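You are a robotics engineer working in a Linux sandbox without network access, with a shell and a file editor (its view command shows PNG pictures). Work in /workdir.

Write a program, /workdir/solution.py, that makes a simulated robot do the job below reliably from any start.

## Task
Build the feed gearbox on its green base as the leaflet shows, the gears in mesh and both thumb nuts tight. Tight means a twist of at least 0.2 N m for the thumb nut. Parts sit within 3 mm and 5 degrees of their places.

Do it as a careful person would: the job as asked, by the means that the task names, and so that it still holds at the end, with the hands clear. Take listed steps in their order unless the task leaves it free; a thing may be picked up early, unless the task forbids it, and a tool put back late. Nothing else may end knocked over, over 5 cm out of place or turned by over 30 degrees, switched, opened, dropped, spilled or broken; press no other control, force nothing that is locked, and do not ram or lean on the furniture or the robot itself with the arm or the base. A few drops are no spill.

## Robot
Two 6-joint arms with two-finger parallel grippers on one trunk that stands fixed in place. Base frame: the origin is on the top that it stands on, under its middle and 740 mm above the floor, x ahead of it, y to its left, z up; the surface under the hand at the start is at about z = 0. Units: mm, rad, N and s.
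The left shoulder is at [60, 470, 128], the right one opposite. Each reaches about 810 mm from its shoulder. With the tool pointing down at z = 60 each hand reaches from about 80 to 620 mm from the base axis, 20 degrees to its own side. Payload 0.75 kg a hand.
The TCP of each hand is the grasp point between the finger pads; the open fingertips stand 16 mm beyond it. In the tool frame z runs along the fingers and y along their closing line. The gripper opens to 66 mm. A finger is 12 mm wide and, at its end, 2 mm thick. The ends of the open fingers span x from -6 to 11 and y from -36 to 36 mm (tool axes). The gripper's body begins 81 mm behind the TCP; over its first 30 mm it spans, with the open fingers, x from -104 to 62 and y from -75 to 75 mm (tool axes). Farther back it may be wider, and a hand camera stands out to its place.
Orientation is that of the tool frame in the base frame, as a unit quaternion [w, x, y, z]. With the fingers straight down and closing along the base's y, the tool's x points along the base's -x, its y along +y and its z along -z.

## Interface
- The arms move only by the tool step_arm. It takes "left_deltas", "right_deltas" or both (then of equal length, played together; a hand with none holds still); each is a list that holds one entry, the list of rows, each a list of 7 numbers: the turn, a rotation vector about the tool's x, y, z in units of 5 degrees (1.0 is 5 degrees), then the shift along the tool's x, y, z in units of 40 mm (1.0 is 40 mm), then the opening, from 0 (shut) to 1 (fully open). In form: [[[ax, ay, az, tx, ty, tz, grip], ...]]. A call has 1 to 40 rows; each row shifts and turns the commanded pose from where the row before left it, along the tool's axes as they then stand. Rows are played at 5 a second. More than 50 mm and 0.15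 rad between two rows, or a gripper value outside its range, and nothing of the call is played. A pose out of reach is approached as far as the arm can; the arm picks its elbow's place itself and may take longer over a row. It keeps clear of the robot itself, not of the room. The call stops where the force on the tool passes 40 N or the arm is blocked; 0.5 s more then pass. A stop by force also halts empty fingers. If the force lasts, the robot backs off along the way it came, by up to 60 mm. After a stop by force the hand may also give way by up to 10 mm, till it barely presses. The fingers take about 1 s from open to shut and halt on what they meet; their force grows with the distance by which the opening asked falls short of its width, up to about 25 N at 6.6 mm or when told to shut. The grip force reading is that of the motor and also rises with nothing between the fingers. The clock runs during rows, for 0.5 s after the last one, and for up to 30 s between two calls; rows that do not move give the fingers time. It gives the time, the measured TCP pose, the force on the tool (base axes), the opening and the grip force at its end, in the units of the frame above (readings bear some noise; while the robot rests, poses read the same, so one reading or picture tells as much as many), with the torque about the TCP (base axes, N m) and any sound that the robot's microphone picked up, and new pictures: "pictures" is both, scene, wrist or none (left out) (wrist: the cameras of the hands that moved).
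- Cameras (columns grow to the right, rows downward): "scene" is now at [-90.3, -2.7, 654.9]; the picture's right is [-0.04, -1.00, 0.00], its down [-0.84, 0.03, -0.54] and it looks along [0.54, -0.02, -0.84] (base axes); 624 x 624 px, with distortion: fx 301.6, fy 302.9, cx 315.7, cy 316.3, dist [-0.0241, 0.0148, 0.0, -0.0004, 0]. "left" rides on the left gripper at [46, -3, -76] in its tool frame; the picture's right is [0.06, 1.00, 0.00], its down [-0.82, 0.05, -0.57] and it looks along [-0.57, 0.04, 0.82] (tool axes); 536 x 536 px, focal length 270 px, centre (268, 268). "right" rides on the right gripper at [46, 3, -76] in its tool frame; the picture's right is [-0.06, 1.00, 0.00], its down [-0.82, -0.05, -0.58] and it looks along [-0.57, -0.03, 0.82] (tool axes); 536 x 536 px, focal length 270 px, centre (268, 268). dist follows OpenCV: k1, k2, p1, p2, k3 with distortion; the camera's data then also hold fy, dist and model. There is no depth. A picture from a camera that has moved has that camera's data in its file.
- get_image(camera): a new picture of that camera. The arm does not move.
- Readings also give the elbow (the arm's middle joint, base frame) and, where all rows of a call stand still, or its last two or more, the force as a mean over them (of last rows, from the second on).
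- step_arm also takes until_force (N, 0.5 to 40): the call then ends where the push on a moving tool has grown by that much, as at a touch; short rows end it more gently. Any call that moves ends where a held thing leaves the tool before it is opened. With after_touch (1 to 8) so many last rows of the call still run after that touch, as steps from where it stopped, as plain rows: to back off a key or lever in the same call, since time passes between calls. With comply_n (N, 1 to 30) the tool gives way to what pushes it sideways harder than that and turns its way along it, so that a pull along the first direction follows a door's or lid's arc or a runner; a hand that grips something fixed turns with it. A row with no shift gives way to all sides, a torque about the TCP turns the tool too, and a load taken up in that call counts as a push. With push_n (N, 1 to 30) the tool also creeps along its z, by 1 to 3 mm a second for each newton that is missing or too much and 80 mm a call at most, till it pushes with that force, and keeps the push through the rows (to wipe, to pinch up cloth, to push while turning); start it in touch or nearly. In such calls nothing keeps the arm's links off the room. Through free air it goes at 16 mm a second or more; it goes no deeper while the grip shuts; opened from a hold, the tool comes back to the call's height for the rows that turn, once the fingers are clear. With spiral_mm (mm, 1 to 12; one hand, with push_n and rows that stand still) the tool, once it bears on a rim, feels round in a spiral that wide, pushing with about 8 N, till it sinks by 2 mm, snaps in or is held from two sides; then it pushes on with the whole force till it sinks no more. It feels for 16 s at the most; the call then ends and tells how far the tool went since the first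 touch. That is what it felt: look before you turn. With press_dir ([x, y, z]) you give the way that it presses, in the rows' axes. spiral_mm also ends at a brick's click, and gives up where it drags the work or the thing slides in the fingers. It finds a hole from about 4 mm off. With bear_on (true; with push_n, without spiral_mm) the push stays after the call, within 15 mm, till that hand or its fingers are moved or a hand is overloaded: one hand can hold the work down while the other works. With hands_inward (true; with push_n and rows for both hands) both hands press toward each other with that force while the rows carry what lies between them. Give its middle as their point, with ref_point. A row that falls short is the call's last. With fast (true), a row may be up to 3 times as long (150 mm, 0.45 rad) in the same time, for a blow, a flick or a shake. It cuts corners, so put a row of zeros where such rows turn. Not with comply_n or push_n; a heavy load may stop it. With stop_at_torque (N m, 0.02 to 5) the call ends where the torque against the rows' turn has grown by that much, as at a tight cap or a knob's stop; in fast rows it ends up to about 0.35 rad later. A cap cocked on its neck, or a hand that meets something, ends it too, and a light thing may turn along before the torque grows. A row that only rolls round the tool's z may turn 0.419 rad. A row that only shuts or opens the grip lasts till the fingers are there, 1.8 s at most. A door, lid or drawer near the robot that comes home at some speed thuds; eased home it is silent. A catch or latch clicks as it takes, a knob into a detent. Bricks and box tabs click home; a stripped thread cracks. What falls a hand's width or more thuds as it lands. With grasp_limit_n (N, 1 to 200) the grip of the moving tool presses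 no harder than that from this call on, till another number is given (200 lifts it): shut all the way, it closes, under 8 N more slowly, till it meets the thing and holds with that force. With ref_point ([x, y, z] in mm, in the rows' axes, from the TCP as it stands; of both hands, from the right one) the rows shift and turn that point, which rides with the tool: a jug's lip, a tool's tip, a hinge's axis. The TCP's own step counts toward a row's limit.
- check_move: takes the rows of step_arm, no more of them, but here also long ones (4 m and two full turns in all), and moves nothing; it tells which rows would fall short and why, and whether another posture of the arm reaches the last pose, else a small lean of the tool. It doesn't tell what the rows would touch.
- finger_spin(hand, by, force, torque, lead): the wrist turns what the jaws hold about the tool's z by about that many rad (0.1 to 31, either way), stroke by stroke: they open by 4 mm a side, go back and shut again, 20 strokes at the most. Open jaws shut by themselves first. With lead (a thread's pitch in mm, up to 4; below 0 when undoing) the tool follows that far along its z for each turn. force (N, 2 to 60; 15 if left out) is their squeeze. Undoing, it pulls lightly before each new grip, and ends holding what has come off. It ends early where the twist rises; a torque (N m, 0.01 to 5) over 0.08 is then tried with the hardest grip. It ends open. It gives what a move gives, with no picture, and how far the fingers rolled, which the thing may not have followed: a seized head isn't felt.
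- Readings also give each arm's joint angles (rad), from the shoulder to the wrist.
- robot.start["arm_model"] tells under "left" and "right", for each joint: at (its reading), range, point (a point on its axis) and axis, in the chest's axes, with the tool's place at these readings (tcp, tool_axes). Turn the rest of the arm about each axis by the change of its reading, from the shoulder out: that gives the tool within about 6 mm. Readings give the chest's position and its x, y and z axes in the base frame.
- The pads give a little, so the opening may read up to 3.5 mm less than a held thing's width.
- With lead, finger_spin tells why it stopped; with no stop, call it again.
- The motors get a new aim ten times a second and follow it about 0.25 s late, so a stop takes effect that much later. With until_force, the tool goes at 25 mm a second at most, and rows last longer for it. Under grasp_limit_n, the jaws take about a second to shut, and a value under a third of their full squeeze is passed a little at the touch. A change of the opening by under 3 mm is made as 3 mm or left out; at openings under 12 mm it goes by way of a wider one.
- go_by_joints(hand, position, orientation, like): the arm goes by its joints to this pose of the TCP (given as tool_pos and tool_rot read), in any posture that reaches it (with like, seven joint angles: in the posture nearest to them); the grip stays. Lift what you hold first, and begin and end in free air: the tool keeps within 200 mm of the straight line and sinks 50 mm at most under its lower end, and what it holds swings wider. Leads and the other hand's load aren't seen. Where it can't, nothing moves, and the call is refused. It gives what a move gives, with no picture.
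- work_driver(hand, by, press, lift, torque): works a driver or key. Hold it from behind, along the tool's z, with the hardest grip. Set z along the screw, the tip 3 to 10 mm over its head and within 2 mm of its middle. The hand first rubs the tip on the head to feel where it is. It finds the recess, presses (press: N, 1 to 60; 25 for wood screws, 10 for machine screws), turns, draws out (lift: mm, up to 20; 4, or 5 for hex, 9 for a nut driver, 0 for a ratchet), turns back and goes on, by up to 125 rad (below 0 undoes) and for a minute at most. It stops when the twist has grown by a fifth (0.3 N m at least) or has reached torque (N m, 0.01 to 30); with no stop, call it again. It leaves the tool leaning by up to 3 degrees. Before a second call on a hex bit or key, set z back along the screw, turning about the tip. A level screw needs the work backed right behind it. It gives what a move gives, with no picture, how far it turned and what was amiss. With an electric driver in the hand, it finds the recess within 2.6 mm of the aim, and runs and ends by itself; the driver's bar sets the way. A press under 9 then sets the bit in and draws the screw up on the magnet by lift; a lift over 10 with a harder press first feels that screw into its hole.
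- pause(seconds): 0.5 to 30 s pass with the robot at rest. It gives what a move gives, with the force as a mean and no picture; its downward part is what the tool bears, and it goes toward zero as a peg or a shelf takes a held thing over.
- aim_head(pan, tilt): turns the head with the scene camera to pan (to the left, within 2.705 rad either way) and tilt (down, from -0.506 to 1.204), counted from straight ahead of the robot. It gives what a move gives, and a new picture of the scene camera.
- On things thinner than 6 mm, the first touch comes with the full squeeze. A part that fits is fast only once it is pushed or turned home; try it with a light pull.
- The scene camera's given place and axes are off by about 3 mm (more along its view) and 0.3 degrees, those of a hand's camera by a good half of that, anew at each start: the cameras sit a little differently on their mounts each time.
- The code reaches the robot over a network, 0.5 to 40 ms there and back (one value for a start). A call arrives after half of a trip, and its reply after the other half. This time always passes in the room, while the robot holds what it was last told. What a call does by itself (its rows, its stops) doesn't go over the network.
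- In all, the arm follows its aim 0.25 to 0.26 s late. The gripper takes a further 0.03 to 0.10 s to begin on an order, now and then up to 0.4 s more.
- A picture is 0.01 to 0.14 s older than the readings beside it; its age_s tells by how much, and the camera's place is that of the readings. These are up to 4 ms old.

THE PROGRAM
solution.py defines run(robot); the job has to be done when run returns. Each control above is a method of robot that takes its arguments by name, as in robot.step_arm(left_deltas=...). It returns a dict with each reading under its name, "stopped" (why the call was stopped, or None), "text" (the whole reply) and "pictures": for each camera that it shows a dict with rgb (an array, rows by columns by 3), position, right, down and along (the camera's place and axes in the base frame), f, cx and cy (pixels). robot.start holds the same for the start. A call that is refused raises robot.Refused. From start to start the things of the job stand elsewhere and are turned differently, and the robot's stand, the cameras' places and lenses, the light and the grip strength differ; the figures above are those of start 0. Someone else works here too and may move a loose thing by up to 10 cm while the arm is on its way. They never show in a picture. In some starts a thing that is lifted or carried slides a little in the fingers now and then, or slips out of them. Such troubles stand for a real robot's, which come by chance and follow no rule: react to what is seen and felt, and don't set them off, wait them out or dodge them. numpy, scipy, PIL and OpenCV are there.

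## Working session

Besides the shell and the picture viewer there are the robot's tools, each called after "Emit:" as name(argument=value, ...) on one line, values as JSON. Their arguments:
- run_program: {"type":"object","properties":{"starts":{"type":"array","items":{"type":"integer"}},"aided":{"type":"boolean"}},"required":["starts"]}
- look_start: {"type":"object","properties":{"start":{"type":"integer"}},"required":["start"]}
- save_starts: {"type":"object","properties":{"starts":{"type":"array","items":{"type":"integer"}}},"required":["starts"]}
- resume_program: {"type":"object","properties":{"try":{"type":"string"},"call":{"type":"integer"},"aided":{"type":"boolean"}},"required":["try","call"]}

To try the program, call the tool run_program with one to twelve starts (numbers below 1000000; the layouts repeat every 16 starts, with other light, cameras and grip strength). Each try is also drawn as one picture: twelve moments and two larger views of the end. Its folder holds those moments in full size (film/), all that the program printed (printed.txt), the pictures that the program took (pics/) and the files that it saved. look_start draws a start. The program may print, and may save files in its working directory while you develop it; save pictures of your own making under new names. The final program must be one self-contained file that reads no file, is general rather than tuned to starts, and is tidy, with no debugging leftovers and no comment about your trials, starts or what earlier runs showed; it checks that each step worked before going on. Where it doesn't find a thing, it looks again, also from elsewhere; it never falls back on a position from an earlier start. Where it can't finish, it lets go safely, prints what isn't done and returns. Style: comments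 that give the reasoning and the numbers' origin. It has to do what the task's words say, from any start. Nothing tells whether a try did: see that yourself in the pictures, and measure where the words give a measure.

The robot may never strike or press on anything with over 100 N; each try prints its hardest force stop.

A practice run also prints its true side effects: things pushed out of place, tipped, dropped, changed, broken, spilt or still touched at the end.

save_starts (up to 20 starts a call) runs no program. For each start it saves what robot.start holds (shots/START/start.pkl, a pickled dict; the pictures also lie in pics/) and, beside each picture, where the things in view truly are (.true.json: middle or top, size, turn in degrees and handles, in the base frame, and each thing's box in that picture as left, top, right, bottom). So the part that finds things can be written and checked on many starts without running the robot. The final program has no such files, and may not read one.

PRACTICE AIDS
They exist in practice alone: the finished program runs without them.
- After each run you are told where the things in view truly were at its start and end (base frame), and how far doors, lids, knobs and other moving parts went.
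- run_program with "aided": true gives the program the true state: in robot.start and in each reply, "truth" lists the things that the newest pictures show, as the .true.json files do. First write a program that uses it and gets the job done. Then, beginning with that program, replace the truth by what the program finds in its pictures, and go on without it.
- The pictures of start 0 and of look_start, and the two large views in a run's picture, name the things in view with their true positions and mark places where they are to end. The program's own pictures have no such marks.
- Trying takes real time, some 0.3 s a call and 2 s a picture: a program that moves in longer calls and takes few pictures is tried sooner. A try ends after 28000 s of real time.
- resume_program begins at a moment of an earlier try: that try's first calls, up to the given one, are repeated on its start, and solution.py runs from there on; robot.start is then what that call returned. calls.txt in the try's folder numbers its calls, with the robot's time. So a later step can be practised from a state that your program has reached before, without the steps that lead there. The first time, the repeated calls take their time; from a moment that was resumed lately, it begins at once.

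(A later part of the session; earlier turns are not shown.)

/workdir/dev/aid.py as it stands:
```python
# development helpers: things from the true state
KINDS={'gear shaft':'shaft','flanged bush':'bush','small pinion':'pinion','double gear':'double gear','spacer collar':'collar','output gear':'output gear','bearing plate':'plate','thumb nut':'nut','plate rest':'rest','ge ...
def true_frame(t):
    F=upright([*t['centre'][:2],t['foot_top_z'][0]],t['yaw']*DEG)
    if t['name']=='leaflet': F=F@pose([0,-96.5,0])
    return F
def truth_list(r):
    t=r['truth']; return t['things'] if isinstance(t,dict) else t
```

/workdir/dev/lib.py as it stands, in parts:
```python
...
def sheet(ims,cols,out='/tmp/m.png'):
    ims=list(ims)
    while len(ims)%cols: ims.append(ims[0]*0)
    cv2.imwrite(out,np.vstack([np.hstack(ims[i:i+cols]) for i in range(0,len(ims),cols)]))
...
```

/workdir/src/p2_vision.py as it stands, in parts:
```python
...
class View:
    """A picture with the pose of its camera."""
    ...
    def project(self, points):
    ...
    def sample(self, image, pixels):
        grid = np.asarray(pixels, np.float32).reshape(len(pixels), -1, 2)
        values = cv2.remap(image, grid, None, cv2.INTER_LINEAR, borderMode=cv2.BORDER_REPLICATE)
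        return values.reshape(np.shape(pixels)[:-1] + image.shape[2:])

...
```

View /tmp/m.png

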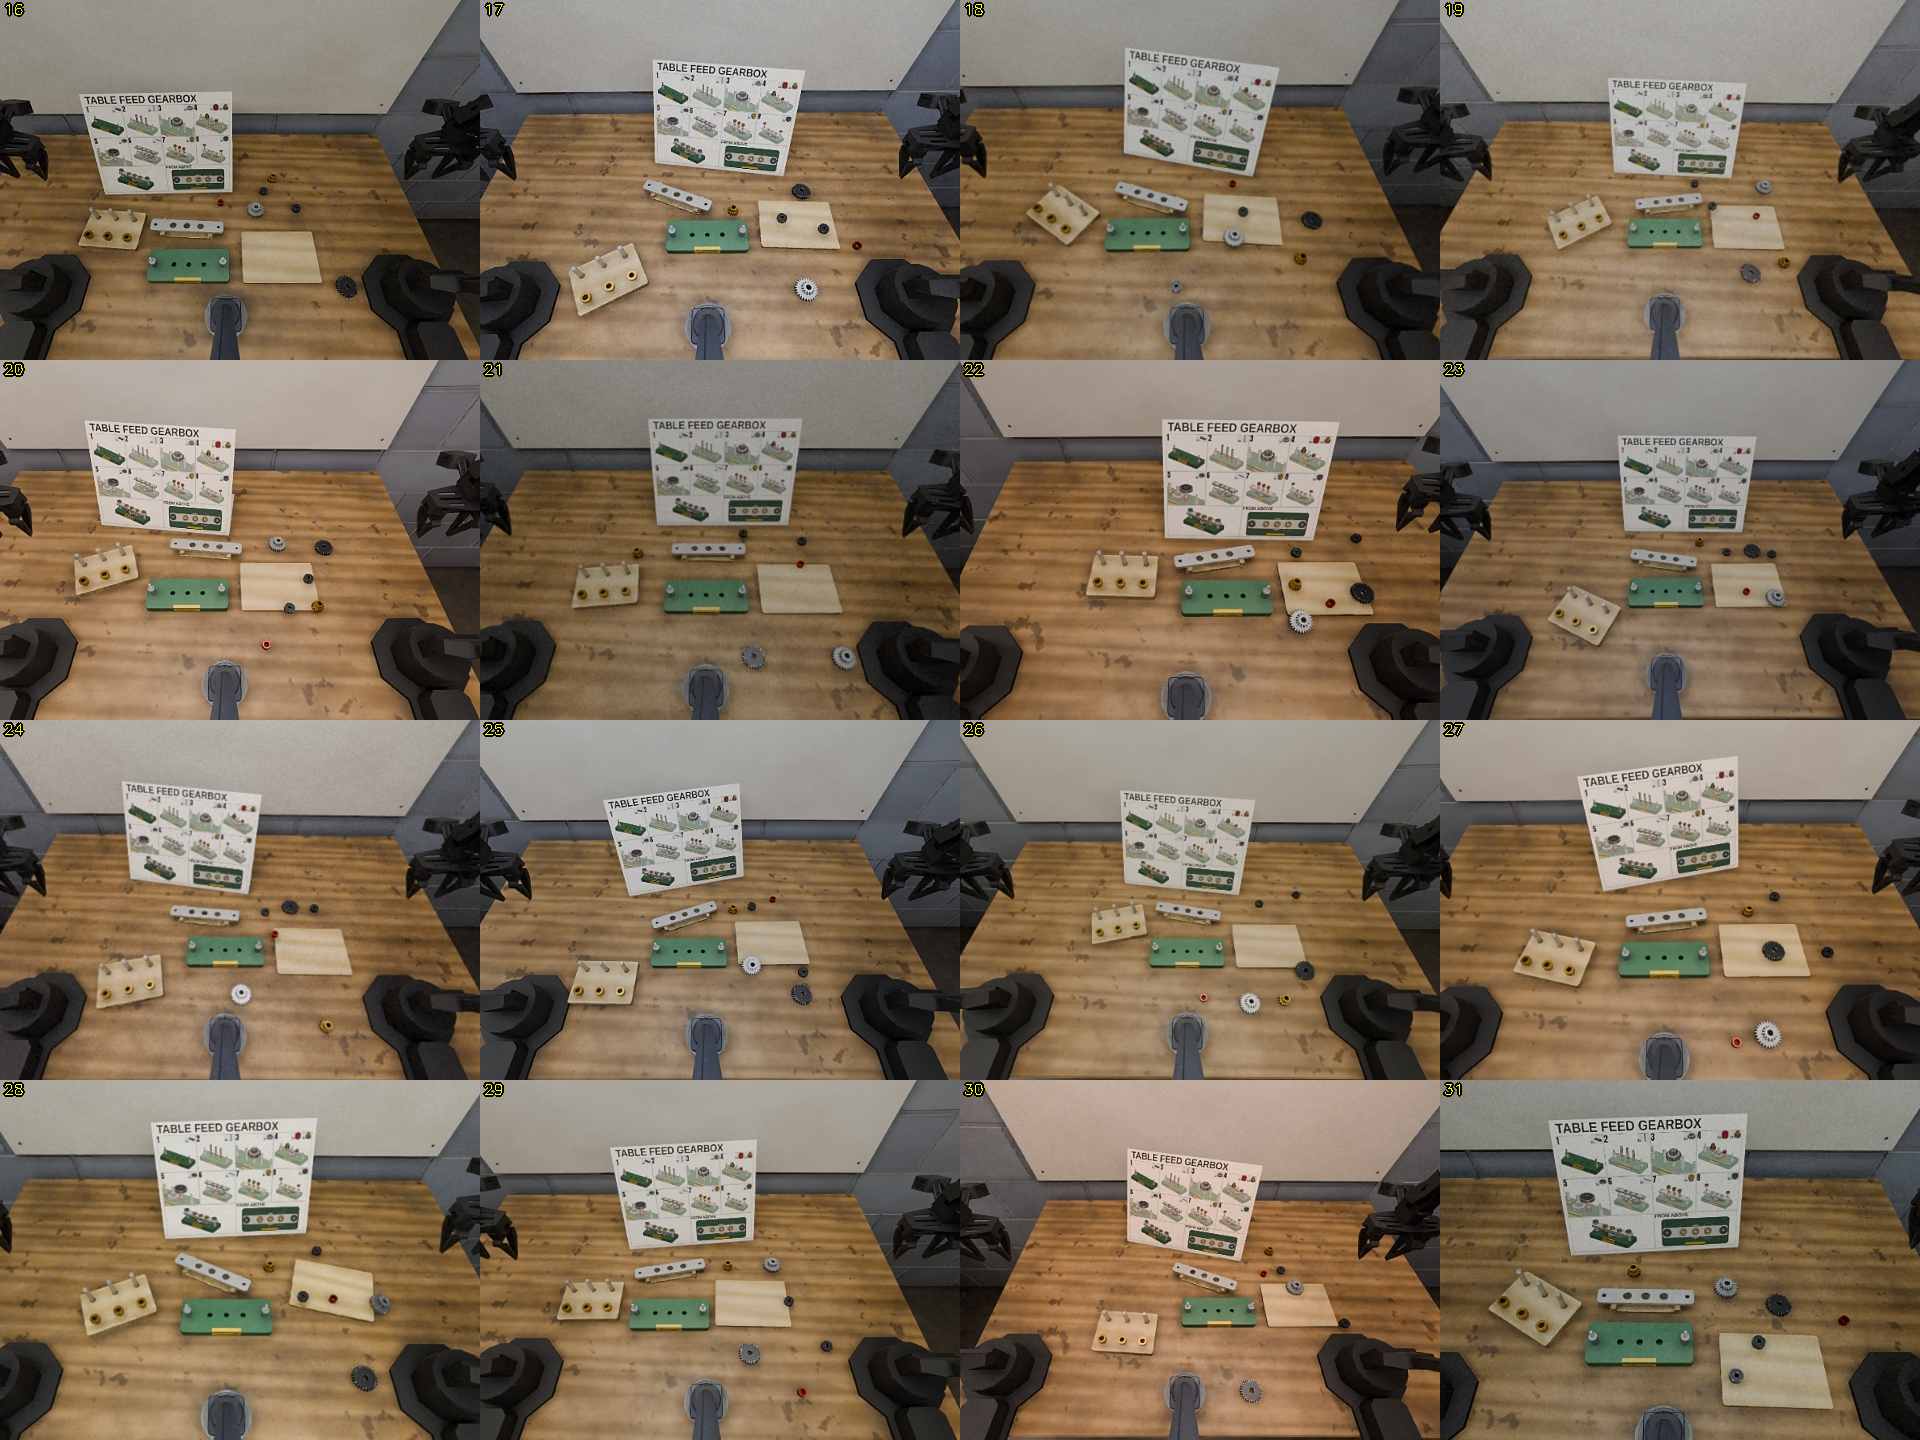

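```bash
cd /workdir; cat > /tmp/s1.py <<'EOF'
exec(open('/workdir/dev/lib.py').read());exec(open('/workdir/dev/aid.py').read())
TR=pickle.load(open('/workdir/dev/truth.pkl','rb'))
for i,xy in[(0,(130,100)),(3,(230,0)),(6,(230,-100))]: TR[i].append(dict(name='gearbox base',centre=[*xy,35],yaw=-90,foot_top_z=[0,69]))
def SV(i): return pickle.load(open(glob.glob(f'/workdir/runs/00[89]_start{i+16}/survey.pkl')[0],'rb'))
EOF
cat > /tmp/s2.py <<'EOF'
exec(open('/tmp/s1.py').read())
ims=[]
for i in (2,5,10,14):
    v=View(SV(i)[1]['pictures']['scene'])
    X,Y=np.meshgrid(np.arange(620,-60,-2.),np.arange(520,-540,-2.),indexing='ij')
    rgb=v.sample(cv2.GaussianBlur(v.rgb,(0,0),.7),v.project(np.stack([X,Y,X*0+12],-1)))
    L=np.log(rgb+6); lum=v.rgb.min(2); white=np.median(np.log(v.rgb[lum>np.percentile(lum,85)]+6),0); L-=white
    a=L[...,0]-L[...,1];b=L[...,1]-L[...,2];l=L[...,1]
    print(i,white,[np.percentile(k,[25,50,75]) for k in(a,b,l)])
    for t in TR[i]:
        r=int((620-t['centre'][0])/2);c=int((520-t['centre'][1])/2); w=np.s_[r-5:r+6,c-5:c+6]
        if i in(2,10) and t['name'] not in('gear shaft','plate rest','leaflet'): print('   ',t['name'],np.round([np.median(k[w]) for k in(a,b,l)],2))
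    g=lambda k,lo,hi:cv2.cvtColor(np.clip((k-lo)/(hi-lo)*255,0,255).astype(np.uint8),cv2.COLOR_GRAY2BGR)
    ims+=[g(a,-.2,.6),g(b,-.1,.9),g(l,-1.5,.2)]
sheet(ims,3)
EOF
python3 /tmp/s2.py
```

```text
2 [5.09 5.1  5.07] [array([0.1 , 0.22, 0.26]), array([0.19, 0.33, 0.44]), array([-0.61, -0.44, -0.29])]
    flanged bush [ 0.2   0.41 -0.39]
    flanged bush [ 0.19  0.37 -0.37]
    flanged bush [ 0.17  0.36 -0.28]
    small pinion [ 0.39  1.46 -0.99]
    double gear [-0.01 -0.03 -0.19]
    spacer collar [ 0.9   0.51 -1.57]
    output gear [ 0.03 -0.04 -1.57]
    bearing plate [ 0.03  0.02 -0.14]
    thumb nut [ 0.11  0.19 -0.85]
    thumb nut [ 0.02 -0.03 -0.47]
    gear board [ 0.11  0.19 -0.12]
    gearbox base [-0.34  0.24 -0.31]
    shaft board [ 0.12  0.23 -0.1 ]
5 [5.   4.98 4.96] [array([0.09, 0.19, 0.23]), array([0.19, 0.33, 0.44]), array([-0.56, -0.41, -0.29])]
10 [5.21 5.18 5.12] [array([0.08, 0.18, 0.22]), array([0.16, 0.29, 0.39]), array([-0.53, -0.39, -0.28])]
    flanged bush [ 0.21  0.53 -0.46]
    flanged bush [ 0.2   0.58 -0.44]
    flanged bush [ 0.18  0.46 -0.39]
    small pinion [ 0.22  0.63 -0.49]
    double gear [-0.02 -0.04 -0.06]
    spacer collar [ 0.4   0.15 -0.5 ]
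    output gear [-0.01 -0.04 -1.18]
    bearing plate [ 0.02  0.03 -0.21]
    thumb nut [ 0.14  0.21 -1.19]
    thumb nut [ 0.17  0.29 -1.43]
    gearbox base [-0.33  0.22 -0.31]
    shaft board [ 0.1   0.22 -0.09]
    gear board [ 0.06  0.11 -0.01]
14 [5.32 5.21 5.14] [array([0.09, 0.19, 0.23]), array([0.17, 0.3 , 0.4 ]), array([-0.57, -0.43, -0.31])]
```

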